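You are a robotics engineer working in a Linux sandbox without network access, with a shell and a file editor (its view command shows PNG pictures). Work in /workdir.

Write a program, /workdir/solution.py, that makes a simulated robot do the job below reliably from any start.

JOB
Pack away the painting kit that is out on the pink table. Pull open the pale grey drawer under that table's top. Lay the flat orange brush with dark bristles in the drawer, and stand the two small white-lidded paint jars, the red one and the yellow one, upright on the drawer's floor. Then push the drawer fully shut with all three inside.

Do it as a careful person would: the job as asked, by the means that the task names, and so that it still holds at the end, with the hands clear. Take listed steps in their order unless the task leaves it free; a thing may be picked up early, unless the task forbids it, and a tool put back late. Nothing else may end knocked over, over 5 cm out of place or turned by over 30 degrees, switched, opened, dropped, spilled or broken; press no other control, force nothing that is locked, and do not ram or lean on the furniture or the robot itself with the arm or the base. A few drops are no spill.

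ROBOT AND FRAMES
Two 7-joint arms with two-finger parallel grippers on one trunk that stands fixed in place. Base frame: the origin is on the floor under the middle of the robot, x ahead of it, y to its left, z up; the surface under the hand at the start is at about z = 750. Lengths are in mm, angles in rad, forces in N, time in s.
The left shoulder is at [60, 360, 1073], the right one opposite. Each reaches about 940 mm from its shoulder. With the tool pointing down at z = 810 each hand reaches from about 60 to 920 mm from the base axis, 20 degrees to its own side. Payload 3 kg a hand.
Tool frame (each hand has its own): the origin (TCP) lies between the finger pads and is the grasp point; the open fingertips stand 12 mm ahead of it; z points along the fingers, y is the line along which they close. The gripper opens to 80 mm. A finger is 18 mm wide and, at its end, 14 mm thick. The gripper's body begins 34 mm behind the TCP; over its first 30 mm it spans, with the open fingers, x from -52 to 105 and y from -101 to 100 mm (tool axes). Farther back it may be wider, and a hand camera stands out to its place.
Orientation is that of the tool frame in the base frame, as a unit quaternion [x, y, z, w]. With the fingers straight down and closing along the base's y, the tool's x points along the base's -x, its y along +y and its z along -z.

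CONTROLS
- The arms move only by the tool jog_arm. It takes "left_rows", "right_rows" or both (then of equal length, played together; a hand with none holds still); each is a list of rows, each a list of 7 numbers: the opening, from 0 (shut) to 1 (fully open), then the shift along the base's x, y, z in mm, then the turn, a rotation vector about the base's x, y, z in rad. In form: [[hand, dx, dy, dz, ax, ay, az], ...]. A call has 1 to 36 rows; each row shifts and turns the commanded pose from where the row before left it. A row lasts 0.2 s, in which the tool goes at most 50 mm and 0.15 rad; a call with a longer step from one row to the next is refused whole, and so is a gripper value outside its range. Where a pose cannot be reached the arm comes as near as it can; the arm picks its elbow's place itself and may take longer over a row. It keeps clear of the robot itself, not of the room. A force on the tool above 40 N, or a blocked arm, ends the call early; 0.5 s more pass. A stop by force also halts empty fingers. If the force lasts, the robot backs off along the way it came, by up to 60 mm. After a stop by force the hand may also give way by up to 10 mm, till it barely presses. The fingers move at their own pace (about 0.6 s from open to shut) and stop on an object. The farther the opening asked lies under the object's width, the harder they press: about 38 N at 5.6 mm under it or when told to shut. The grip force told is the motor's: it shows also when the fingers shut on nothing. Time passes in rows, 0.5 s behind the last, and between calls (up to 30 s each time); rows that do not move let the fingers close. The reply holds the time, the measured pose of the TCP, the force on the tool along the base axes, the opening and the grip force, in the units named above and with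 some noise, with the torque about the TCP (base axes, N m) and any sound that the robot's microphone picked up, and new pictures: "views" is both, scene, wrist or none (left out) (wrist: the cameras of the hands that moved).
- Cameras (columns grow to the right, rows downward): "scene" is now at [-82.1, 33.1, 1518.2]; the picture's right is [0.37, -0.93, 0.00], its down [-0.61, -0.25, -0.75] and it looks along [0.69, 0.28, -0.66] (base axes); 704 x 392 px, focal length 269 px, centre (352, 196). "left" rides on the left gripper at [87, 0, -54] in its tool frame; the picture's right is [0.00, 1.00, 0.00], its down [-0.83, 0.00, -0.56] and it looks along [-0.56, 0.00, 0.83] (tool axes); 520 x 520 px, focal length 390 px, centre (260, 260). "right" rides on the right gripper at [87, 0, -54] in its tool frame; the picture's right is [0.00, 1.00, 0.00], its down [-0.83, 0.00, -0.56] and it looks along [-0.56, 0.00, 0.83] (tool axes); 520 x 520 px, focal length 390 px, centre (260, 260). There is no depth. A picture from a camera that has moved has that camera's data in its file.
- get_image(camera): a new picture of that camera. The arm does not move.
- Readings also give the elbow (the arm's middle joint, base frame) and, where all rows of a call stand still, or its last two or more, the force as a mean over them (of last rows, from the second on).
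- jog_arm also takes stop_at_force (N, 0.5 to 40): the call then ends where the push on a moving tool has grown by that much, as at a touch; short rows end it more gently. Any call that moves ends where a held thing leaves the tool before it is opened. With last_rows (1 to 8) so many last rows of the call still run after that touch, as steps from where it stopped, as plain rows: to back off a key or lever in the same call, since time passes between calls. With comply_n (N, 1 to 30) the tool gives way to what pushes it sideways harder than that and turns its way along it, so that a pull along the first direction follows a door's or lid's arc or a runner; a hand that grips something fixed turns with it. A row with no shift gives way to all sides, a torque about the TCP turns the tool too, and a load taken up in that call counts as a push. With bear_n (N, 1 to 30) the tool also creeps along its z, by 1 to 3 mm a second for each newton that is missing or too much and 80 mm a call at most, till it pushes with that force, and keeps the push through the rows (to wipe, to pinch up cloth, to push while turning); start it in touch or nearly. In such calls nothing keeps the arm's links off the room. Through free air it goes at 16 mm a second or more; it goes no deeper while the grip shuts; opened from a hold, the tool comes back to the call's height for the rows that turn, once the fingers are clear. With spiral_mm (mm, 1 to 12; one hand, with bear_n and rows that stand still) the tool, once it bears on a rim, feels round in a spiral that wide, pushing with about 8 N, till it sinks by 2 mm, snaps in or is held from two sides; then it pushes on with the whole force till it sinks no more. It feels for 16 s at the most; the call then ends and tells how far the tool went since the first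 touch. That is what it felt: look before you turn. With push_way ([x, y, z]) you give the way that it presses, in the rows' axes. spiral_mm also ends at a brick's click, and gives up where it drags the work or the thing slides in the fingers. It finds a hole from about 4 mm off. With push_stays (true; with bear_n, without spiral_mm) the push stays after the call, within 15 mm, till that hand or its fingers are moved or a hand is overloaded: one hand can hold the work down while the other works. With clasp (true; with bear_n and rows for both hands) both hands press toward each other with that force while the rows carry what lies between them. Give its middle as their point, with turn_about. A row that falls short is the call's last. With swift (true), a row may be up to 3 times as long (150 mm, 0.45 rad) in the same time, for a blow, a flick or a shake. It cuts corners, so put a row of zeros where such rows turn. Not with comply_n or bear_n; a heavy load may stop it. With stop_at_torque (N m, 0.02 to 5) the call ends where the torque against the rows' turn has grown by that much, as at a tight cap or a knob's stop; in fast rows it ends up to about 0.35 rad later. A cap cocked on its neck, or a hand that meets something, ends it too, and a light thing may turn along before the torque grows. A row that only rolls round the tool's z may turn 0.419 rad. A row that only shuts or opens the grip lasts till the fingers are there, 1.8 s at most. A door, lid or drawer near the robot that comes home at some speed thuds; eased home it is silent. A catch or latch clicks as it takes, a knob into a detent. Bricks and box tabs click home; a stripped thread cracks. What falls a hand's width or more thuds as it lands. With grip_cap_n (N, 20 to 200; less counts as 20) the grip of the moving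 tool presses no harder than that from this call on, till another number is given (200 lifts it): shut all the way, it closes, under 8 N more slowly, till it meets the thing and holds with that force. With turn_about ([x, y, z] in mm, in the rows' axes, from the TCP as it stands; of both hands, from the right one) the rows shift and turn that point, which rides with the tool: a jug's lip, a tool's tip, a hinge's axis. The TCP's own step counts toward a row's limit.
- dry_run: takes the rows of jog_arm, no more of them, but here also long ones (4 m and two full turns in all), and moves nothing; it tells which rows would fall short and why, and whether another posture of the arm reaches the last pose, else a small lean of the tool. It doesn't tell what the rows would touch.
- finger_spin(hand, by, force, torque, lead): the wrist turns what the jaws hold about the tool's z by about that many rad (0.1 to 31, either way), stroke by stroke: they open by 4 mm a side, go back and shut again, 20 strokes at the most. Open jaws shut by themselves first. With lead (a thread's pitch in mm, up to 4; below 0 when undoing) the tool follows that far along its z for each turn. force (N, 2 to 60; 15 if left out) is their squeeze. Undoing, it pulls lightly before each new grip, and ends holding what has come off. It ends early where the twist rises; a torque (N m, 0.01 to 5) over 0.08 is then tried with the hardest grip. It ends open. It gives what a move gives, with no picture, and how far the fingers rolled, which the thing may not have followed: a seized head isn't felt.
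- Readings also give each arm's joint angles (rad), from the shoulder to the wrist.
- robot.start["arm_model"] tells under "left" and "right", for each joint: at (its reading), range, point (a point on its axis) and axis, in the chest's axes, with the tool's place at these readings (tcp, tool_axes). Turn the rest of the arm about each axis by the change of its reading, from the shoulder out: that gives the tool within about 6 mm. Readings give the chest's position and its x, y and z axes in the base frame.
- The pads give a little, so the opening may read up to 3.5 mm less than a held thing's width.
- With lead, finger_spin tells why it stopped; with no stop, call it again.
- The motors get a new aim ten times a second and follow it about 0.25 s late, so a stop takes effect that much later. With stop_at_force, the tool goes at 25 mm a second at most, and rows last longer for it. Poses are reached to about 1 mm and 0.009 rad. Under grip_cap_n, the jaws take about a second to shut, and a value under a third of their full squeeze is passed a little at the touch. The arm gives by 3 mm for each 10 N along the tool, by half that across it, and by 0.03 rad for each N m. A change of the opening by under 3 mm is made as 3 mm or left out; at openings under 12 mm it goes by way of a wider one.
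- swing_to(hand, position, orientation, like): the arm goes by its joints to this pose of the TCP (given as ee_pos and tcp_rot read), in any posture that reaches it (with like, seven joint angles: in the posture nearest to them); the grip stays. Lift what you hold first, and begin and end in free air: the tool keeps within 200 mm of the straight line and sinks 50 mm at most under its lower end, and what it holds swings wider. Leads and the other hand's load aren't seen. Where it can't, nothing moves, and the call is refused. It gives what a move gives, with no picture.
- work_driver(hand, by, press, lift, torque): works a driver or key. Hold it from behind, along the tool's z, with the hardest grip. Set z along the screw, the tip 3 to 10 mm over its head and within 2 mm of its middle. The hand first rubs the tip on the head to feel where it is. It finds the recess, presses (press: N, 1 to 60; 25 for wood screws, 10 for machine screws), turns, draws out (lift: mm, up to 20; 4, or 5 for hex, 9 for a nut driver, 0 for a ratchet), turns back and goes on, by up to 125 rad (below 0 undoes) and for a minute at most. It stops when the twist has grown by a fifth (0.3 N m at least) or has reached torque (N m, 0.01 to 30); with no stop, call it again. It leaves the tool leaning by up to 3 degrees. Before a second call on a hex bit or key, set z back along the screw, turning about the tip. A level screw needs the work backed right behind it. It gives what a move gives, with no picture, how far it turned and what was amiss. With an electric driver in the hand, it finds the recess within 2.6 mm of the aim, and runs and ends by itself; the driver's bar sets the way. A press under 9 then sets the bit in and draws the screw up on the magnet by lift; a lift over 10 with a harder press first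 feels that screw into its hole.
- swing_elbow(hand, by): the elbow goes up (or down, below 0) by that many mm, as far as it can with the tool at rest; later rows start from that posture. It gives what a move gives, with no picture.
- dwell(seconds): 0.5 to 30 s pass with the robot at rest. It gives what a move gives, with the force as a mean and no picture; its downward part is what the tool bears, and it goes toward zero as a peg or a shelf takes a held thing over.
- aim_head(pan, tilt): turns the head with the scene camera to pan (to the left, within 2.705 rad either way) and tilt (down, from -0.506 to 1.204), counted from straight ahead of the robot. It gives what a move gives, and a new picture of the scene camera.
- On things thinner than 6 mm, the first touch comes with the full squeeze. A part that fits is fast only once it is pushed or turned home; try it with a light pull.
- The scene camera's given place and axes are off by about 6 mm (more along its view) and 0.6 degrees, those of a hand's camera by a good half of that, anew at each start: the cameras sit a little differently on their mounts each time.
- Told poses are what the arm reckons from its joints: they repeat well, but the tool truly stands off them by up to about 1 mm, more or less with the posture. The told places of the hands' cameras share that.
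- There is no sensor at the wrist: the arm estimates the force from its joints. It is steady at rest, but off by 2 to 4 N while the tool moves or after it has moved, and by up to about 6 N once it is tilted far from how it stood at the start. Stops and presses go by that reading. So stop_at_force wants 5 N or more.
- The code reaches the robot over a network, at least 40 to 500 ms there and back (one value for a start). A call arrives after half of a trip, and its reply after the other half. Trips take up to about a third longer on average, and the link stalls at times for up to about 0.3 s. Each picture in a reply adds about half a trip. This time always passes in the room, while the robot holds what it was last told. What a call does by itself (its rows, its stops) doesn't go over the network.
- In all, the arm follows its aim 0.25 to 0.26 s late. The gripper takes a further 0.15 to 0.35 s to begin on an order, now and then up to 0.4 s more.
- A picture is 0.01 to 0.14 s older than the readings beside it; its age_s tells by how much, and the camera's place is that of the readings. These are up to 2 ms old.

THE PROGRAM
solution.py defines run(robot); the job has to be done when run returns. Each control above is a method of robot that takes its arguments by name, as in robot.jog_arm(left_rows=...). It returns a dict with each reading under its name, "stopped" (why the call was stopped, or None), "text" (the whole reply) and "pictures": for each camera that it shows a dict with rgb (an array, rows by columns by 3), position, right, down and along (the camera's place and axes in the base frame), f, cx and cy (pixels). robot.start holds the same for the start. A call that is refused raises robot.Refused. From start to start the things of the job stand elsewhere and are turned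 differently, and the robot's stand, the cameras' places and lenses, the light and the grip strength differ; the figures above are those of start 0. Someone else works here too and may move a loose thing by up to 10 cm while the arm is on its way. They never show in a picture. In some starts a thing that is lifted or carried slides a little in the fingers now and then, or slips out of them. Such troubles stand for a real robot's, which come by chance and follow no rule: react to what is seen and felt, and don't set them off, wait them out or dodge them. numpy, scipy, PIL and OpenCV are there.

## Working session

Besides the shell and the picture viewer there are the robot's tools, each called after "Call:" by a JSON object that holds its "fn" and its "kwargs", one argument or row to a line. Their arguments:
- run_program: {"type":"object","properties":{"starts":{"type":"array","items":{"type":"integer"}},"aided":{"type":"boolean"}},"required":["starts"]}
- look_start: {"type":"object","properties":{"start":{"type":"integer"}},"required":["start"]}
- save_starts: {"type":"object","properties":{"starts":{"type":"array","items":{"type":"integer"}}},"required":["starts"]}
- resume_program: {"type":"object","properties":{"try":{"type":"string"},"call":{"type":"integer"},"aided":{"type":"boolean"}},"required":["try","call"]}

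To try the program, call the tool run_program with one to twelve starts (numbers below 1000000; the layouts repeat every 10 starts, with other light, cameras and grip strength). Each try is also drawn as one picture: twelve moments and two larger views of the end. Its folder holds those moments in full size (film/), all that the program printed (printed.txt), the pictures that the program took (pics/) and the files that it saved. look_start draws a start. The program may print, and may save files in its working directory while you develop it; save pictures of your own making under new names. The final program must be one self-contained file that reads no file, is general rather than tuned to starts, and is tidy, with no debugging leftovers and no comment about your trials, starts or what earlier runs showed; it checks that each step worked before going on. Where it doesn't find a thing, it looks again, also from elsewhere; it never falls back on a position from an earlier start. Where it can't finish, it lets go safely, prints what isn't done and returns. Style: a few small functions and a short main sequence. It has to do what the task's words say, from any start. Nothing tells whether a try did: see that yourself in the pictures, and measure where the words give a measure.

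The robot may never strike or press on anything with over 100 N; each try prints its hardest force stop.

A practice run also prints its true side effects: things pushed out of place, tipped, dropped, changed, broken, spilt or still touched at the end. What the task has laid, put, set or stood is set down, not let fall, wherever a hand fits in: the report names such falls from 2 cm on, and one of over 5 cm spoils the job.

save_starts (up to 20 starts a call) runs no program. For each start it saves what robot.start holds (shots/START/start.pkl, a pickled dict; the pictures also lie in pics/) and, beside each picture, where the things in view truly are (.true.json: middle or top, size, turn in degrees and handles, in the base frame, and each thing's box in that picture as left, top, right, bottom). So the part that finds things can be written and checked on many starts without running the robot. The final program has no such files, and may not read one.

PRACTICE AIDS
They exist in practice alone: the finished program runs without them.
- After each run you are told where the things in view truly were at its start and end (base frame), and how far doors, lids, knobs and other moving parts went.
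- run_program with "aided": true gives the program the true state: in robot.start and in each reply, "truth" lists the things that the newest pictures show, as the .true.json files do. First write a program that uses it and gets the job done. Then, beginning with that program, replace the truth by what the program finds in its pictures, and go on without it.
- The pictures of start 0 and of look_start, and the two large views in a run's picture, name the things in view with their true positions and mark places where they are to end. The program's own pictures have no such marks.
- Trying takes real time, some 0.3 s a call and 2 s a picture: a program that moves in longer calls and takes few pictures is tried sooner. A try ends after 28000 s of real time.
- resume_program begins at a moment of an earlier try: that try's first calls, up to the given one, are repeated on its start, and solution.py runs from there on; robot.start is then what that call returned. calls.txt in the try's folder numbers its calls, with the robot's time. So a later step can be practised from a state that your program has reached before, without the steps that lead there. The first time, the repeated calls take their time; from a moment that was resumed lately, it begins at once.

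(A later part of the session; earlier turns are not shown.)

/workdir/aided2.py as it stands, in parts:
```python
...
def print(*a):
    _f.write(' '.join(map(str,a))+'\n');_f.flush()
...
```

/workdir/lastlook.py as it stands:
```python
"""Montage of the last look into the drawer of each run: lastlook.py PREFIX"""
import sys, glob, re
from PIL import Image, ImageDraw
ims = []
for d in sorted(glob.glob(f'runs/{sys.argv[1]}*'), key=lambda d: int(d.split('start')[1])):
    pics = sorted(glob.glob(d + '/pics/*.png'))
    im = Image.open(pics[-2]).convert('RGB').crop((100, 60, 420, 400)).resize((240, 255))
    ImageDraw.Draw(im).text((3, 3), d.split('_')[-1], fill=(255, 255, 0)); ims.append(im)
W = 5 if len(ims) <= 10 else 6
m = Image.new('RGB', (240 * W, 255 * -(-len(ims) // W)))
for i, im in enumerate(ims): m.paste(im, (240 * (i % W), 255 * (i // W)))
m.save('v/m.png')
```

Call:
{"fn": "run_program", "kwargs": {
  "starts": [70,71,72,73,74,75,76,77,78,79]
}}

```text
start 70: the program ran to its end; ended at 285 s after 153 calls; force stops 0; side effects: none; picture: runs/039_start70/film.png
truly, at the start (base frame, mm): pink table drawer middle [777.0, 137.0, 675.0], slid to 0.0 (shut 0.0, open 210.0); orange flat brush middle [780.0, 10.0, 753.0], turned -63.0 degrees; red paint jar middle [880.0, -120.0, 768.0], turned -90.0 degrees; yellow paint jar middle [860.0, 30.0, 768.0], turned -90.0 degrees; candle tin middle [609.0, 388.0, 763.0], turned -90.0 degrees; steel tweezers middle [668.0, 342.0, 754.0], turned 1.0 degrees; tweezers leaf middle [655.0, 350.0, 755.0], turned to -0.0 degrees (shut 6.0, open 0.0); curled wax shaving middle [703.0, 317.0, 751.0], turned -67.0 degrees; candle tin middle [687.0, 389.0, 763.0], turned -90.0 degrees; curled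 wax shaving middle [709.0, 326.0, 751.0], turned -42.0 degrees; curled wax shaving middle [716.0, 317.0, 751.0], turned 55.0 degrees; candle tin middle [622.0, 450.0, 763.0], turned -90.0 degrees; curled wax shaving middle [727.0, 329.0, 751.0], turned -2.0 degrees; curled wax shaving middle [728.0, 365.0, 751.0], turned 53.0 degrees; candle tin middle [689.0, 450.0, 763.0], turned -90.0 degrees; curled wax shaving middle [765.0, 336.0, 751.0], turned 45.0 degrees
truly, at the end (base frame, mm): pink table drawer middle [777.0, 137.0, 675.0], slid to -0.0 (shut 0.0, open 210.0); orange flat brush middle [738.0, 129.0, 667.0], turned -45.0 degrees; red paint jar middle [680.0, 100.0, 682.0], turned -109.0 degrees; yellow paint jar middle [758.0, 172.0, 682.0], turned -67.0 degrees; candle tin middle [605.0, 511.0, 763.0], turned -90.0 degrees; candle tin middle [609.0, 572.0, 763.0], turned -90.0 degrees; candle tin middle [622.0, 450.0, 763.0], turned -90.0 degrees; candle tin middle [609.0, 388.0, 763.0], turned -90.0 degrees; candle tin middle [625.0, 638.0, 763.0], turned -90.0 degrees; candle tin middle [693.0, 511.0, 763.0], turned -90.0 degrees; candle tin middle [689.0, 450.0, 763.0], turned -90.0 degrees; candle tin middle [690.0, 572.0, 763.0], turned -90.0 degrees; tweezers leaf middle [655.0, 350.0, 755.0], turned to -0.0 degrees (shut 6.0, open 0.0); steel tweezers middle [668.0, 342.0, 754.0], turned 1.0 degrees; hot plate dial middle [625.0, 729.0, 778.0], turned to 0.0 degrees (shut 0.0, open 243.0); candle tin middle [687.0, 389.0, 763.0], turned -90.0 degrees
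truly, parts that move: pink table drawer slides from 0 (shut) to 210 (open) mm: 0 at the start, 0 to 210 on the way, -0 at the end; tweezers leaf turns from 6 (shut) to 0 (open) degrees: -0 at the start, -0 to -0 on the way, -0 at the end; hot plate dial turns from 0 (shut) to 243 (open) degrees: 0 at the start, 0 to 0 on the way, 0 at the end; clear craft case lid turns from 0 (shut) to 170 (open) degrees: -0 at the start, -0 to -0 on the way, -0 at the end; bright pink case lid turns from 0 (shut) to 170 (open) degrees: 0 at the start, 0 to 0 on the way, 0 at the end; upper organiser drawer slides from 0 (shut) to 62 (open) mm: 0 at the start, 0 to 0 on the way, 0 at the end; pale pink case lid turns from 0 (shut) to 170 (open) degrees: 0 at the start, 0 to 0 on the way, 0 at the end; lower organiser drawer slides from 0 (shut) to 62 (open) mm: 0 at the start, 0 to 0 on the way, 0 at the end

start 71: the program ran to its end; ended at 326 s after 153 calls; force stops 0; side effects: none; picture: runs/039_start71/film.png
truly, at the start (base frame, mm): pink table drawer middle [727.0, 187.0, 675.0], slid to 0.0 (shut 0.0, open 210.0); orange flat brush middle [686.0, 143.0, 753.0], turned -126.0 degrees; red paint jar middle [830.0, -70.0, 768.0], turned -90.0 degrees; yellow paint jar middle [810.0, 80.0, 768.0], turned -90.0 degrees; candle tin middle [559.0, 438.0, 763.0], turned -90.0 degrees; tweezers leaf middle [605.0, 400.0, 755.0], turned to -0.0 degrees (shut 6.0, open 0.0); steel tweezers middle [618.0, 392.0, 754.0], turned 1.0 degrees; candle tin middle [572.0, 500.0, 763.0], turned -90.0 degrees; candle tin middle [637.0, 439.0, 763.0], turned -90.0 degrees; candle tin middle [639.0, 500.0, 763.0], turned -90.0 degrees; candle tin middle [555.0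, 561.0, 763.0], turned -90.0 degrees; curled wax shaving middle [653.0, 367.0, 751.0], turned -67.0 degrees; curled wax shaving middle [659.0, 376.0, 751.0], turned -42.0 degrees; curled wax shaving middle [666.0, 367.0, 751.0], turned 55.0 degrees; curled wax shaving middle [678.0, 415.0, 751.0], turned 53.0 degrees; curled wax shaving middle [677.0, 379.0, 751.0], turned -2.0 degrees
truly, at the end (base frame, mm): pink table drawer middle [727.0, 187.0, 675.0], slid to -0.0 (shut 0.0, open 210.0); orange flat brush middle [688.0, 178.0, 667.0], turned -45.0 degrees; red paint jar middle [632.0, 148.0, 682.0], turned -115.0 degrees; yellow paint jar middle [709.0, 220.0, 682.0], turned -70.0 degrees; candle tin middle [555.0, 561.0, 763.0], turned -90.0 degrees; candle tin middle [559.0, 438.0, 763.0], turned -90.0 degrees; candle tin middle [572.0, 500.0, 763.0], turned -90.0 degrees; candle tin middle [559.0, 622.0, 763.0], turned -90.0 degrees; tweezers leaf middle [605.0, 400.0, 755.0], turned to -0.0 degrees (shut 6.0, open 0.0); steel tweezers middle [618.0, 392.0, 754.0], turned 1.0 degrees; candle tin middle [639.0, 500.0, 763.0], turned -90.0 degrees; candle tin middle [637.0, 439.0, 763.0], turned -90.0 degrees; candle tin middle [643.0, 561.0, 763.0], turned -90.0 degrees; candle tin middle [575.0, 688.0, 763.0], turned -90.0 degrees; candle tin middle [640.0, 622.0, 763.0], turned -90.0 degrees; curled wax shaving middle [653.0, 367.0, 751.0], turned -67.0 degrees
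truly, parts that move: pink table drawer slides from 0 (shut) to 210 (open) mm: 0 at the start, 0 to 210 on the way, -0 at the end; tweezers leaf turns from 6 (shut) to 0 (open) degrees: -0 at the start, -0 to -0 on the way, -0 at the end; clear craft case lid turns from 0 (shut) to 170 (open) degrees: -0 at the start, -0 to -0 on the way, -0 at the end; upper organiser drawer slides from 0 (shut) to 62 (open) mm: 0 at the start, 0 to 0 on the way, 0 at the end; lower organiser drawer slides from 0 (shut) to 62 (open) mm: 0 at the start, 0 to 0 on the way, 0 at the end; bright pink case lid turns from 0 (shut) to 170 (open) degrees: 0 at the start, 0 to 0 on the way, 0 at the end; pale pink case lid turns from 0 (shut) to 170 (open) degrees: 0 at the start, 0 to 0 on the way, 0 at the end

start 72: the program ran to its end; ended at 193 s after 106 calls; force stops 0; side effects: none; picture: runs/039_start72/film.png
truly, at the start (base frame, mm): pink table drawer middle [682.0, -346.0, 675.0], slid to 0.0 (shut 0.0, open 210.0); orange flat brush middle [439.0, -494.0, 753.0], turned -165.0 degrees; red paint jar middle [573.0, -601.0, 768.0], turned -135.0 degrees; yellow paint jar middle [665.0, -481.0, 768.0], turned -135.0 degrees; red paint jar lid middle [573.0, -601.0, 784.0], turned -135.0 degrees; candle tin middle [740.0, -50.0, 763.0], turned -135.0 degrees; steel tweezers middle [750.0, -124.0, 754.0], turned -44.0 degrees; tweezers leaf middle [746.0, -109.0, 755.0], turned to -0.0 degrees (shut 6.0, open 0.0); boxed eraser middle [460.0, -686.0, 762.0], turned -135.0 degrees; yellow paint jar lid middle [665.0, -481.0, 784.0], turned -135.0 degrees; curled wax shaving middle [757.0, -167.0, 751.0], turned -112.0 degrees; curled wax shaving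 middle [768.0, -164.0, 751.0], turned -87.0 degrees; candle tin middle [796.0, -105.0, 763.0], turned -135.0 degrees; curled wax shaving middle [782.0, -176.0, 751.0], turned -47.0 degrees; candle tin middle [793.0, -15.0, 763.0], turned -135.0 degrees; candle tin middle [841.0, -63.0, 763.0], turned -135.0 degrees
truly, at the end (base frame, mm): pink table drawer middle [682.0, -346.0, 675.0], slid to -0.0 (shut 0.0, open 210.0); boxed eraser middle [460.0, -686.0, 762.0], turned -135.0 degrees; toy frog middle [640.0, -777.0, 814.0], turned -149.0 degrees; toy mouse middle [680.0, -745.0, 803.0], turned -149.0 degrees; toy duck middle [706.0, -723.0, 792.0], turned -143.0 degrees; pink bauble middle [767.0, -583.0, 785.0], turned -135.0 degrees
truly, parts that move: pink table drawer slides from 0 (shut) to 210 (open) mm: 0 at the start, 0 to 210 on the way, -0 at the end; tweezers leaf turns from 6 (shut) to 0 (open) degrees: -0 at the start, -0 to -0 on the way, -0 at the end; bright pink case lid turns from 0 (shut) to 170 (open) degrees: 0 at the start, 0 to 0 on the way, 0 at the end; clear craft case lid turns from 0 (shut) to 170 (open) degrees: -0 at the start, -0 to -0 on the way, -0 at the end; pale pink case lid turns from 0 (shut) to 170 (open) degrees: 0 at the start, 0 to 0 on the way, 0 at the end; lower organiser drawer slides from 0 (shut) to 62 (open) mm: 0 at the start, 0 to 0 on the way, 0 at the end

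start 73: the program ran to its end; ended at 267 s after 141 calls; force stops 0; side effects: none; picture: runs/039_start73/film.png
truly, at the start (base frame, mm): pink table drawer middle [727.0, 237.0, 675.0], slid to 0.0 (shut 0.0, open 210.0); orange flat brush middle [616.0, 7.0, 753.0], turned -117.0 degrees; red paint jar middle [830.0, -20.0, 768.0], turned -90.0 degrees; yellow paint jar middle [810.0, 130.0, 768.0], turned -90.0 degrees; steel tweezers middle [618.0, 442.0, 754.0], turned 1.0 degrees; tweezers leaf middle [605.0, 451.0, 755.0], turned to -0.0 degrees (shut 6.0, open 0.0); curled wax shaving middle [653.0, 417.0, 751.0], turned -67.0 degrees; curled wax shaving middle [666.0, 417.0, 751.0], turned 55.0 degrees; curled wax shaving middle [659.0, 427.0, 751.0], turned -42.0 degrees; curled wax shaving middle [679.0, 418.0, 751.0], turned 81.0 degrees; candle tin middle [559.0, 488.0, 763.0], turned -90.0 degrees; curled wax shaving middle [677.0, 429.0, 751.0], turned -2.0 degrees; curled wax shaving middle [688.0, 418.0, 751.0], turned 105.0 degrees; candle tin middle [637.0, 489.0, 763.0], turned -90.0 degrees; curled wax shaving middle [705.0, 417.0, 751.0], turned 0.0 degrees; curled wax shaving middle [678.0, 465.0, 751.0], turned 53.0 degrees
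truly, at the end (base frame, mm): pink table drawer middle [727.0, 237.0, 675.0], slid to -0.0 (shut 0.0, open 210.0); orange flat brush middle [677.0, 228.0, 667.0], turned -135.0 degrees; red paint jar middle [629.0, 269.0, 682.0], turned -113.0 degrees; yellow paint jar middle [708.0, 196.0, 682.0], turned -72.0 degrees; candle tin middle [559.0, 488.0, 763.0], turned -90.0 degrees; candle tin middle [572.0, 550.0, 763.0], turned -90.0 degrees; candle tin middle [555.0, 611.0, 763.0], turned -90.0 degrees; tweezers leaf middle [605.0, 451.0, 755.0], turned to -0.0 degrees (shut 6.0, open 0.0); steel tweezers middle [618.0, 442.0, 754.0], turned 1.0 degrees; candle tin middle [559.0, 672.0, 763.0], turned -90.0 degrees; candle tin middle [637.0, 489.0, 763.0], turned -90.0 degrees; candle tin middle [639.0, 550.0, 763.0], turned -90.0 degrees; candle tin middle [642.0, 611.0, 763.0], turned -90.0 degrees; curled wax shaving middle [653.0, 417.0, 751.0], turned -67.0 degrees; curled wax shaving middle [659.0, 427.0, 751.0], turned -42.0 degrees; curled wax shaving middle [666.0, 417.0, 751.0], turned 55.0 degrees
truly, parts that move: pink table drawer slides from 0 (shut) to 210 (open) mm: 0 at the start, 0 to 210 on the way, -0 at the end; tweezers leaf turns from 6 (shut) to 0 (open) degrees: -0 at the start, -0 to -0 on the way, -0 at the end; clear craft case lid turns from 0 (shut) to 170 (open) degrees: -0 at the start, -0 to -0 on the way, -0 at the end; bright pink case lid turns from 0 (shut) to 170 (open) degrees: 0 at the start, 0 to 0 on the way, 0 at the end; pale pink case lid turns from 0 (shut) to 170 (open) degrees: 0 at the start, 0 to 0 on the way, 0 at the end
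Setback: the orange brush is no longer where it was

start 74: the program ran to its end; ended at 327 s after 153 calls; force stops 0; side effects: none; picture: runs/039_start74/film.png
truly, at the start (base frame, mm): pink table drawer middle [727.0, 187.0, 675.0], slid to 0.0 (shut 0.0, open 210.0); orange flat brush middle [649.0, -229.0, 753.0], turned -42.0 degrees; red paint jar middle [830.0, -70.0, 768.0], turned -90.0 degrees; yellow paint jar middle [810.0, 80.0, 768.0], turned -90.0 degrees; steel tweezers middle [618.0, 392.0, 754.0], turned 1.0 degrees; tweezers leaf middle [605.0, 400.0, 755.0], turned to -0.0 degrees (shut 6.0, open 0.0); curled wax shaving middle [653.0, 367.0, 751.0], turned -67.0 degrees; candle tin middle [559.0, 438.0, 763.0], turned -90.0 degrees; curled wax shaving middle [659.0, 376.0, 751.0], turned -42.0 degrees; curled wax shaving middle [666.0, 367.0, 751.0], turned 55.0 degrees; candle tin middle [637.0, 439.0, 763.0], turned -90.0 degrees; curled wax shaving middle [679.0, 368.0, 751.0], turned 81.0 degrees; curled wax shaving middle [677.0, 379.0, 751.0], turned -2.0 degrees; curled wax shaving middle [688.0, 368.0, 751.0], turned 105.0 degrees; curled wax shaving middle [678.0, 415.0, 751.0], turned 53.0 degrees; curled wax shaving middle [705.0, 367.0, 751.0], turned 0.0 degrees
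truly, at the end (base frame, mm): pink table drawer middle [727.0, 187.0, 675.0], slid to -0.0 (shut 0.0, open 210.0); orange flat brush middle [689.0, 189.0, 667.0], turned 45.0 degrees; red paint jar middle [631.0, 219.0, 682.0], turned -114.0 degrees; yellow paint jar middle [709.0, 146.0, 682.0], turned -66.0 degrees; candle tin middle [555.0, 561.0, 763.0], turned -90.0 degrees; candle tin middle [559.0, 438.0, 763.0], turned -90.0 degrees; candle tin middle [572.0, 500.0, 763.0], turned -90.0 degrees; candle tin middle [559.0, 622.0, 763.0], turned -90.0 degrees; tweezers leaf middle [605.0, 400.0, 755.0], turned to -0.0 degrees (shut 6.0, open 0.0); steel tweezers middle [618.0, 392.0, 754.0], turned 1.0 degrees; candle tin middle [639.0, 500.0, 763.0], turned -90.0 degrees; candle tin middle [637.0, 439.0, 763.0], turned -90.0 degrees; candle tin middle [643.0, 561.0, 763.0], turned -90.0 degrees; candle tin middle [575.0, 688.0, 763.0], turned -90.0 degrees; candle tin middle [640.0, 622.0, 763.0], turned -90.0 degrees; curled wax shaving middle [653.0, 367.0, 751.0], turned -67.0 degrees
truly, parts that move: pink table drawer slides from 0 (shut) to 210 (open) mm: 0 at the start, 0 to 210 on the way, -0 at the end; tweezers leaf turns from 6 (shut) to 0 (open) degrees: -0 at the start, -0 to -0 on the way, -0 at the end; clear craft case lid turns from 0 (shut) to 170 (open) degrees: -0 at the start, -0 to -0 on the way, -0 at the end; bright pink case lid turns from 0 (shut) to 170 (open) degrees: 0 at the start, 0 to 0 on the way, 0 at the end; pale pink case lid turns from 0 (shut) to 170 (open) degrees: 0 at the start, 0 to 0 on the way, 0 at the end; upper organiser drawer slides from 0 (shut) to 62 (open) mm: 0 at the start, 0 to 0 on the way, 0 at the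 end

start 75: the program ran to its end; ended at 333 s after 154 calls; force stops 0; side effects: none; picture: runs/039_start75/film.png
truly, at the start (base frame, mm): pink table drawer middle [727.0, 187.0, 675.0], slid to 0.0 (shut 0.0, open 210.0); orange flat brush middle [681.0, -179.0, 753.0], turned 77.0 degrees; red paint jar middle [830.0, -70.0, 768.0], turned -90.0 degrees; yellow paint jar middle [810.0, 80.0, 768.0], turned -90.0 degrees; boxed eraser middle [810.0, -210.0, 762.0], turned -90.0 degrees; steel tweezers middle [618.0, 392.0, 754.0], turned 1.0 degrees; tweezers leaf middle [605.0, 400.0, 755.0], turned to -0.0 degrees (shut 6.0, open 0.0); candle tin middle [559.0, 438.0, 763.0], turned -90.0 degrees; curled wax shaving middle [653.0, 367.0, 751.0], turned -67.0 degrees; curled wax shaving middle [659.0, 376.0, 751.0], turned -42.0 degrees; curled wax shaving middle [677.0, 379.0, 751.0], turned -2.0 degrees; candle tin middle [637.0, 439.0, 763.0], turned -90.0 degrees; red paint jar lid middle [830.0, -70.0, 784.0], turned -90.0 degrees; curled wax shaving middle [678.0, 415.0, 751.0], turned 53.0 degrees; candle tin middle [572.0, 500.0, 763.0], turned -90.0 degrees; curled wax shaving middle [715.0, 386.0, 751.0], turned 45.0 degrees
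truly, at the end (base frame, mm): pink table drawer middle [727.0, 187.0, 675.0], slid to -0.0 (shut 0.0, open 210.0); orange flat brush middle [690.0, 196.0, 667.0], turned 45.0 degrees; red paint jar middle [632.0, 222.0, 682.0], turned -107.0 degrees; yellow paint jar middle [709.0, 147.0, 682.0], turned -66.0 degrees; candle tin middle [555.0, 561.0, 763.0], turned -90.0 degrees; candle tin middle [559.0, 438.0, 763.0], turned -90.0 degrees; candle tin middle [572.0, 500.0, 763.0], turned -90.0 degrees; candle tin middle [559.0, 622.0, 763.0], turned -90.0 degrees; tweezers leaf middle [605.0, 400.0, 755.0], turned to -0.0 degrees (shut 6.0, open 0.0); steel tweezers middle [618.0, 392.0, 754.0], turned 1.0 degrees; candle tin middle [639.0, 500.0, 763.0], turned -90.0 degrees; candle tin middle [637.0, 439.0, 763.0], turned -90.0 degrees; candle tin middle [643.0, 561.0, 763.0], turned -90.0 degrees; candle tin middle [575.0, 688.0, 763.0], turned -90.0 degrees; candle tin middle [640.0, 622.0, 763.0], turned -90.0 degrees; curled wax shaving middle [653.0, 367.0, 751.0], turned -67.0 degrees
truly, parts that move: pink table drawer slides from 0 (shut) to 210 (open) mm: 0 at the start, 0 to 210 on the way, -0 at the end; tweezers leaf turns from 6 (shut) to 0 (open) degrees: -0 at the start, -0 to -0 on the way, -0 at the end; clear craft case lid turns from 0 (shut) to 170 (open) degrees: -0 at the start, -0 to -0 on the way, -0 at the end; bright pink case lid turns from 0 (shut) to 170 (open) degrees: 0 at the start, 0 to 0 on the way, 0 at the end; pale pink case lid turns from 0 (shut) to 170 (open) degrees: 0 at the start, 0 to 0 on the way, 0 at the end; upper organiser drawer slides from 0 (shut) to 62 (open) mm: 0 at the start, 0 to 0 on the way, 0 at the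 end

start 76: the program ran to its end; ended at 197 s after 106 calls; force stops 0; side effects: none; picture: runs/039_start76/film.png
truly, at the start (base frame, mm): pink table drawer middle [646.0, -381.0, 675.0], slid to 0.0 (shut 0.0, open 210.0); orange flat brush middle [699.0, -484.0, 753.0], turned 123.0 degrees; red paint jar middle [538.0, -636.0, 768.0], turned -135.0 degrees; yellow paint jar middle [629.0, -516.0, 768.0], turned -135.0 degrees; red paint jar lid middle [538.0, -636.0, 784.0], turned -135.0 degrees; candle tin middle [705.0, -85.0, 763.0], turned -135.0 degrees; steel tweezers middle [714.0, -160.0, 754.0], turned -44.0 degrees; tweezers leaf middle [711.0, -144.0, 755.0], turned to -0.0 degrees (shut 6.0, open 0.0); yellow paint jar lid middle [629.0, -516.0, 784.0], turned -135.0 degrees; curled wax shaving middle [721.0, -202.0, 751.0], turned -112.0 degrees; candle tin middle [761.0, -140.0, 763.0], turned -135.0 degrees; curled wax shaving middle [732.0, -199.0, 751.0], turned -87.0 degrees; boxed eraser middle [424.0, -721.0, 762.0], turned -135.0 degrees; candle tin middle [758.0, -51.0, 763.0], turned -135.0 degrees; curled wax shaving middle [731.0, -211.0, 751.0], turned 10.0 degrees; curled wax shaving middle [740.0, -220.0, 751.0], turned 36.0 degrees
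truly, at the end (base frame, mm): pink table drawer middle [646.0, -381.0, 675.0], slid to -0.0 (shut 0.0, open 210.0); boxed eraser middle [424.0, -721.0, 762.0], turned -135.0 degrees; toy frog middle [605.0, -812.0, 814.0], turned -149.0 degrees; pink bauble middle [732.0, -619.0, 785.0], turned -135.0 degrees; toy crab middle [689.0, -723.0, 797.0], turned -143.0 degrees; toy mouse middle [645.0, -781.0, 803.0], turned -149.0 degrees; toy lamb middle [714.0, -697.0, 796.0], turned -143.0 degrees; toy duck middle [670.0, -758.0, 792.0], turned -143.0 degrees
truly, parts that move: pink table drawer slides from 0 (shut) to 210 (open) mm: 0 at the start, 0 to 210 on the way, -0 at the end; tweezers leaf turns from 6 (shut) to 0 (open) degrees: -0 at the start, -0 to -0 on the way, -0 at the end; bright pink case lid turns from 0 (shut) to 170 (open) degrees: 0 at the start, 0 to 0 on the way, 0 at the end; clear craft case lid turns from 0 (shut) to 170 (open) degrees: -0 at the start, -0 to -0 on the way, -0 at the end; pale pink case lid turns from 0 (shut) to 170 (open) degrees: 0 at the start, 0 to 0 on the way, 0 at the end; upper organiser drawer slides from 0 (shut) to 62 (open) mm: 0 at the start, 0 to 0 on the way, 0 at the end; lower organiser drawer slides from 0 (shut) to 62 (open) mm: 0 at the start, 0 to 0 on the way, 0 at the end

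start 77: the program ran to its end; ended at 333 s after 151 calls; force stops 0; side effects: none; picture: runs/039_start77/film.png
truly, at the start (base frame, mm): pink table drawer middle [727.0, 137.0, 675.0], slid to 0.0 (shut 0.0, open 210.0); orange flat brush middle [698.0, -50.0, 753.0], turned -27.0 degrees; red paint jar middle [830.0, -120.0, 768.0], turned -90.0 degrees; yellow paint jar middle [810.0, 30.0, 768.0], turned -90.0 degrees; candle tin middle [559.0, 388.0, 763.0], turned -90.0 degrees; steel tweezers middle [618.0, 342.0, 754.0], turned 1.0 degrees; tweezers leaf middle [605.0, 350.0, 755.0], turned to -0.0 degrees (shut 6.0, open 0.0); candle tin middle [637.0, 389.0, 763.0], turned -90.0 degrees; candle tin middle [572.0, 450.0, 763.0], turned -90.0 degrees; curled wax shaving middle [653.0, 317.0, 751.0], turned -67.0 degrees; curled wax shaving middle [659.0, 326.0, 751.0], turned -42.0 degrees; candle tin middle [639.0, 450.0, 763.0], turned -90.0 degrees; curled wax shaving middle [677.0, 329.0, 751.0], turned -2.0 degrees; curled wax shaving middle [678.0, 365.0, 751.0], turned 53.0 degrees; candle tin middle [555.0, 511.0, 763.0], turned -90.0 degrees; curled wax shaving middle [710.0, 361.0, 751.0], turned 33.0 degrees
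truly, at the end (base frame, mm): pink table drawer middle [727.0, 137.0, 675.0], slid to -0.0 (shut 0.0, open 210.0); orange flat brush middle [690.0, 141.0, 667.0], turned 45.0 degrees; red paint jar middle [630.0, 170.0, 682.0], turned -111.0 degrees; yellow paint jar middle [708.0, 97.0, 682.0], turned -63.0 degrees; candle tin middle [555.0, 511.0, 763.0], turned -90.0 degrees; candle tin middle [559.0, 572.0, 763.0], turned -90.0 degrees; candle tin middle [572.0, 450.0, 763.0], turned -90.0 degrees; candle tin middle [559.0, 388.0, 763.0], turned -90.0 degrees; candle tin middle [575.0, 638.0, 763.0], turned -90.0 degrees; candle tin middle [643.0, 511.0, 763.0], turned -90.0 degrees; candle tin middle [639.0, 450.0, 763.0], turned -90.0 degrees; candle tin middle [640.0, 572.0, 763.0], turned -90.0 degrees; tweezers leaf middle [605.0, 350.0, 755.0], turned to -0.0 degrees (shut 6.0, open 0.0); candle tin middle [637.0, 389.0, 763.0], turned -90.0 degrees; steel tweezers middle [618.0, 342.0, 754.0], turned 1.0 degrees; hot plate dial middle [575.0, 729.0, 778.0], turned to 0.0 degrees (shut 0.0, open 243.0)
truly, parts that move: pink table drawer slides from 0 (shut) to 210 (open) mm: 0 at the start, 0 to 210 on the way, -0 at the end; tweezers leaf turns from 6 (shut) to 0 (open) degrees: -0 at the start, -0 to -0 on the way, -0 at the end; hot plate dial turns from 0 (shut) to 243 (open) degrees: 0 at the start, 0 to 0 on the way, 0 at the end; clear craft case lid turns from 0 (shut) to 170 (open) degrees: -0 at the start, -0 to -0 on the way, -0 at the end; bright pink case lid turns from 0 (shut) to 170 (open) degrees: 0 at the start, 0 to 0 on the way, 0 at the end; pale pink case lid turns from 0 (shut) to 170 (open) degrees: 0 at the start, 0 to 0 on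 the way, 0 at the end; upper organiser drawer slides from 0 (shut) to 62 (open) mm: 0 at the start, 0 to 0 on the way, 0 at the end

start 78: the program ran to its end; ended at 276 s after 151 calls; force stops 0; side effects: none; picture: runs/039_start78/film.png
truly, at the start (base frame, mm): pink table drawer middle [777.0, 137.0, 675.0], slid to 0.0 (shut 0.0, open 210.0); orange flat brush middle [763.0, -32.0, 753.0], turned 85.0 degrees; red paint jar middle [880.0, -120.0, 768.0], turned -90.0 degrees; yellow paint jar middle [860.0, 30.0, 768.0], turned -90.0 degrees; candle tin middle [609.0, 388.0, 763.0], turned -90.0 degrees; steel tweezers middle [668.0, 342.0, 754.0], turned 1.0 degrees; tweezers leaf middle [655.0, 350.0, 755.0], turned to -0.0 degrees (shut 6.0, open 0.0); candle tin middle [687.0, 389.0, 763.0], turned -90.0 degrees; curled wax shaving middle [703.0, 317.0, 751.0], turned -67.0 degrees; curled wax shaving middle [709.0, 326.0, 751.0], turned -42.0 degrees; curled wax shaving middle [716.0, 317.0, 751.0], turned 55.0 degrees; boxed eraser middle [860.0, -260.0, 762.0], turned -90.0 degrees; curled wax shaving middle [729.0, 318.0, 751.0], turned 81.0 degrees; curled wax shaving middle [727.0, 329.0, 751.0], turned -2.0 degrees; candle tin middle [622.0, 450.0, 763.0], turned -90.0 degrees; curled wax shaving middle [738.0, 318.0, 751.0], turned 105.0 degrees
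truly, at the end (base frame, mm): pink table drawer middle [777.0, 137.0, 675.0], slid to -0.0 (shut 0.0, open 210.0); orange flat brush middle [739.0, 143.0, 667.0], turned 44.0 degrees; red paint jar middle [680.0, 172.0, 682.0], turned -109.0 degrees; yellow paint jar middle [760.0, 101.0, 682.0], turned -69.0 degrees; candle tin middle [605.0, 511.0, 763.0], turned -90.0 degrees; candle tin middle [609.0, 572.0, 763.0], turned -90.0 degrees; candle tin middle [622.0, 450.0, 763.0], turned -90.0 degrees; candle tin middle [609.0, 388.0, 763.0], turned -90.0 degrees; candle tin middle [625.0, 638.0, 763.0], turned -90.0 degrees; candle tin middle [693.0, 511.0, 763.0], turned -90.0 degrees; candle tin middle [689.0, 450.0, 763.0], turned -90.0 degrees; candle tin middle [690.0, 572.0, 763.0], turned -90.0 degrees; tweezers leaf middle [655.0, 350.0, 755.0], turned to -0.0 degrees (shut 6.0, open 0.0); steel tweezers middle [668.0, 342.0, 754.0], turned 1.0 degrees; hot plate dial middle [625.0, 729.0, 778.0], turned to 0.0 degrees (shut 0.0, open 243.0); candle tin middle [687.0, 389.0, 763.0], turned -90.0 degrees
truly, parts that move: pink table drawer slides from 0 (shut) to 210 (open) mm: 0 at the start, 0 to 210 on the way, -0 at the end; tweezers leaf turns from 6 (shut) to 0 (open) degrees: -0 at the start, -0 to -0 on the way, -0 at the end; hot plate dial turns from 0 (shut) to 243 (open) degrees: 0 at the start, 0 to 0 on the way, 0 at the end; clear craft case lid turns from 0 (shut) to 170 (open) degrees: -0 at the start, -0 to -0 on the way, -0 at the end; bright pink case lid turns from 0 (shut) to 170 (open) degrees: 0 at the start, 0 to 0 on the way, 0 at the end; upper organiser drawer slides from 0 (shut) to 62 (open) mm: 0 at the start, 0 to 0 on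 the way, 0 at the end; pale pink case lid turns from 0 (shut) to 170 (open) degrees: 0 at the start, 0 to 0 on the way, 0 at the end; lower organiser drawer slides from 0 (shut) to 62 (open) mm: 0 at the start, 0 to 0 on the way, 0 at the end

start 79: the program ran to its end; ended at 245 s after 126 calls; force stops 0; side effects: none; picture: runs/039_start79/film.png
truly, at the start (base frame, mm): pink table drawer middle [727.0, 87.0, 675.0], slid to 0.0 (shut 0.0, open 210.0); orange flat brush middle [637.0, 72.0, 753.0], turned 146.0 degrees; red paint jar middle [830.0, -170.0, 768.0], turned -90.0 degrees; yellow paint jar middle [810.0, -20.0, 768.0], turned -90.0 degrees; candle tin middle [559.0, 338.0, 763.0], turned -90.0 degrees; steel tweezers middle [618.0, 292.0, 754.0], turned 1.0 degrees; tweezers leaf middle [605.0, 300.0, 755.0], turned to -0.0 degrees (shut 6.0, open 0.0); candle tin middle [637.0, 339.0, 763.0], turned -90.0 degrees; curled wax shaving middle [653.0, 267.0, 751.0], turned -67.0 degrees; curled wax shaving middle [659.0, 276.0, 751.0], turned -42.0 degrees; candle tin middle [572.0, 400.0, 763.0], turned -90.0 degrees; curled wax shaving middle [666.0, 267.0, 751.0], turned 55.0 degrees; curled wax shaving middle [679.0, 268.0, 751.0], turned 81.0 degrees; curled wax shaving middle [677.0, 279.0, 751.0], turned -2.0 degrees; curled wax shaving middle [688.0, 268.0, 751.0], turned 105.0 degrees; curled wax shaving middle [678.0, 315.0, 751.0], turned 53.0 degrees
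truly, at the end (base frame, mm): pink table drawer middle [727.0, 87.0, 675.0], slid to -0.0 (shut 0.0, open 210.0); orange flat brush middle [689.0, 92.0, 667.0], turned 46.0 degrees; yellow paint jar middle [705.0, 49.0, 682.0], turned -119.0 degrees; candle tin middle [555.0, 461.0, 763.0], turned -90.0 degrees; candle tin middle [559.0, 522.0, 763.0], turned -90.0 degrees; candle tin middle [575.0, 588.0, 763.0], turned -90.0 degrees; candle tin middle [572.0, 400.0, 763.0], turned -90.0 degrees; candle tin middle [559.0, 338.0, 763.0], turned -90.0 degrees; hot plate dial middle [575.0, 679.0, 778.0], turned to 0.0 degrees (shut 0.0, open 243.0); candle tin middle [640.0, 522.0, 763.0], turned -90.0 degrees; candle tin middle [643.0, 461.0, 763.0], turned -90.0 degrees; candle tin middle [637.0, 583.0, 763.0], turned -90.0 degrees; candle tin middle [639.0, 400.0, 763.0], turned -90.0 degrees; steel melting pot middle [619.0, 729.0, 850.0], turned -97.0 degrees; candle tin middle [637.0, 339.0, 763.0], turned -90.0 degrees; tweezers leaf middle [605.0, 300.0, 755.0], turned to -0.0 degrees (shut 6.0, open 0.0)
truly, parts that move: pink table drawer slides from 0 (shut) to 210 (open) mm: 0 at the start, 0 to 210 on the way, -0 at the end; tweezers leaf turns from 6 (shut) to 0 (open) degrees: -0 at the start, -0 to -0 on the way, -0 at the end; hot plate dial turns from 0 (shut) to 243 (open) degrees: 0 at the start, 0 to 0 on the way, 0 at the end; clear craft case lid turns from 0 (shut) to 170 (open) degrees: -0 at the start, -0 to -0 on the way, -0 at the end; bright pink case lid turns from 0 (shut) to 170 (open) degrees: 0 at the start, 0 to 0 on the way, 0 at the end; pale pink case lid turns from 0 (shut) to 170 (open) degrees: 0 at the start, 0 to 0 on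 the way, 0 at the end; upper organiser drawer slides from 0 (shut) to 62 (open) mm: 0 at the start, 0 to 0 on the way, 0 at the end; lower organiser drawer slides from 0 (shut) to 62 (open) mm: 0 at the start, 0 to 0 on the way, 0 at the end
```

```bash
cd /workdir && cmp core.py solution.py && cmp solution.py runs/039_start79/solution.py && echo "solution.py is the version that ran"; python3 lastlook.py 039; for d in runs/039*; do printf '%s: ' "$d"; tr '\n' '|' < "$d/printed.txt"; echo; done
```

```text
solution.py is the version that ran
runs/039_start70: 
runs/039_start71: 
runs/039_start72: 
runs/039_start73: Setback: the orange brush is no longer where it was|
runs/039_start74: 
runs/039_start75: 
runs/039_start76: 
runs/039_start77: 
runs/039_start78: 
runs/039_start79: 
```

View /workdir/v/m.png

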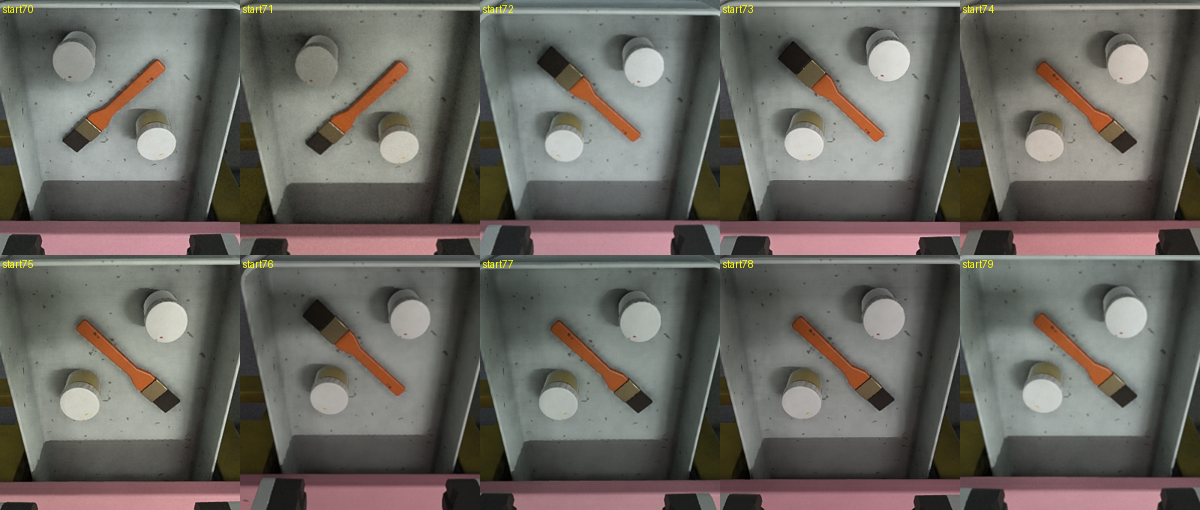

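View /workdir/runs/039_start76/film.png

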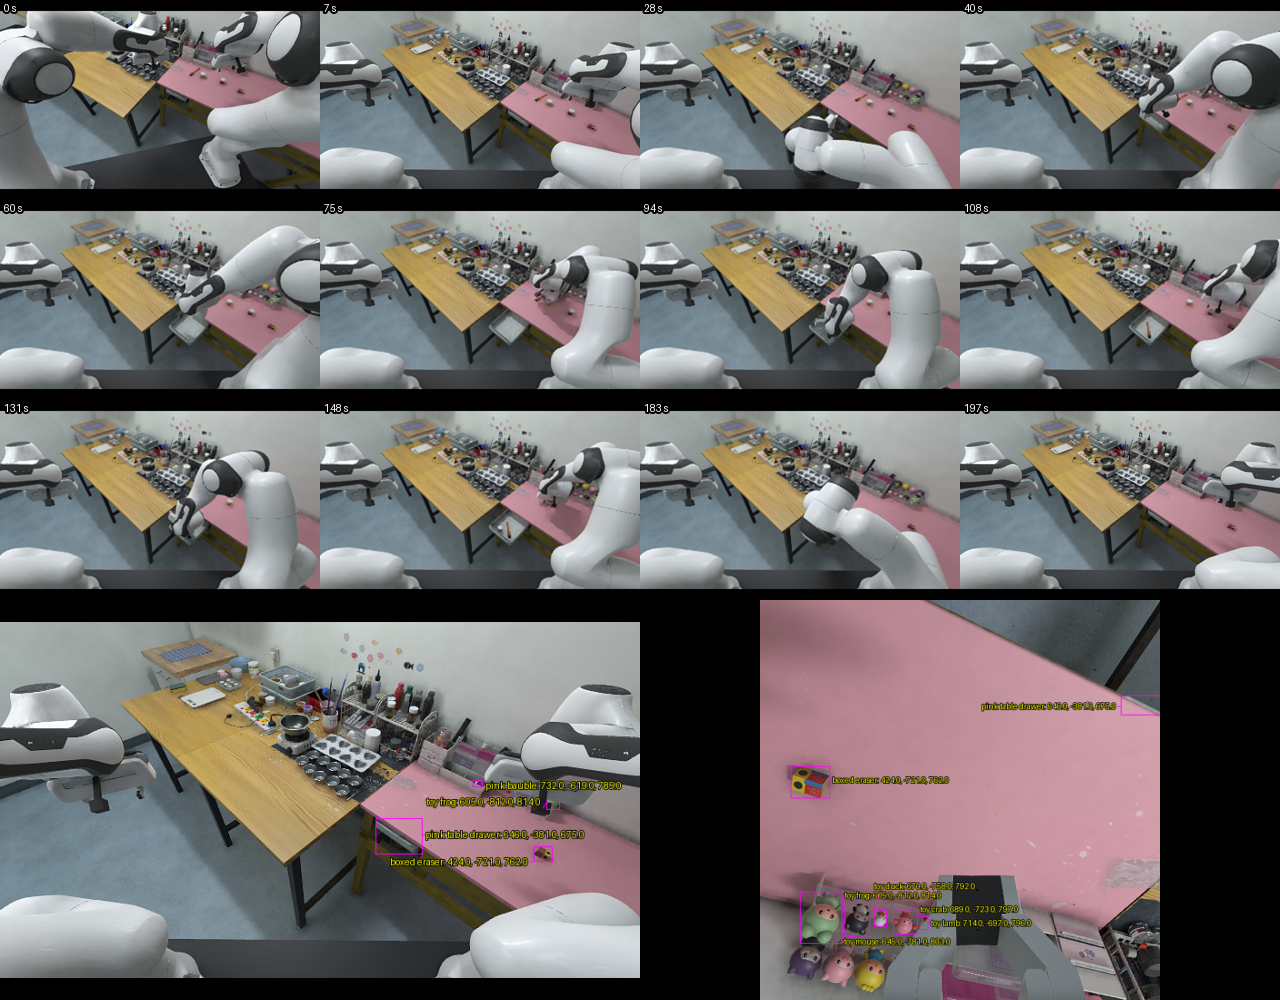

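```bash
cd /workdir && cmp solution.py core_v039.py && echo identical && wc -l solution.py && python3 -c "import ast;ast.parse(open('solution.py').read());print('parses')" && grep -nE "open\(|pickle|truth|np\.load|imwrite|imread|\.save\(" solution.py; tail -45 solution.py
```

```text
identical
800 solution.py
parses
def take_stock(arms, packed):
    """Look into the drawer, and strike from the packed things what does not show there."""
    view = arms.busy.look_from(OVER_DRAWER)
    for thing, pose in list(packed.items()):
        packed[thing] = see_brush(view, FLOOR) if thing is BRUSH else see_lid(view, thing, around(pose.at))
        if not packed[thing]:
            del packed[thing]


def fill_drawer(arms, packed):
    """Pack one thing after the other till all show in the drawer."""
    for _ in range(2 * len(KIT)):
        thing = next(thing for thing in KIT if thing not in packed)
        packed[thing] = persist(pack, arms, thing, packed)
        take_stock(arms, packed)
        if len(packed) == len(KIT):
            return
    raise Setback(f"{thing.name} does not stay in its place")


# The job

def persist(step, arms, *arguments, tries=5):
    """Do a step; after a setback, let go and try it again."""
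    for _ in range(tries):
        try:
            return step(arms, *arguments)
        except (Setback, arms.robot.Refused) as setback:
            print("Setback:", setback)
            arms.busy.let_go()
    raise Setback(f"{tries} attempts to {step.__name__.replace('_', ' ')} failed")


def run(robot):
    arms, packed = Arms(robot), {}
    try:
        find_table(arms)
        persist(find_drawer, arms, tries=2)
        persist(open_drawer, arms, tries=4)
        fill_drawer(arms, packed)
        persist(shut_drawer, arms, tries=2)
    except (Setback, robot.Refused) as setback:
        left_out = [thing.name for thing in KIT if thing not in packed]
        print("Not done:", *(f"packing {name}," for name in left_out), "shutting the drawer. Reason:", setback)
    arms.busy.park()
```

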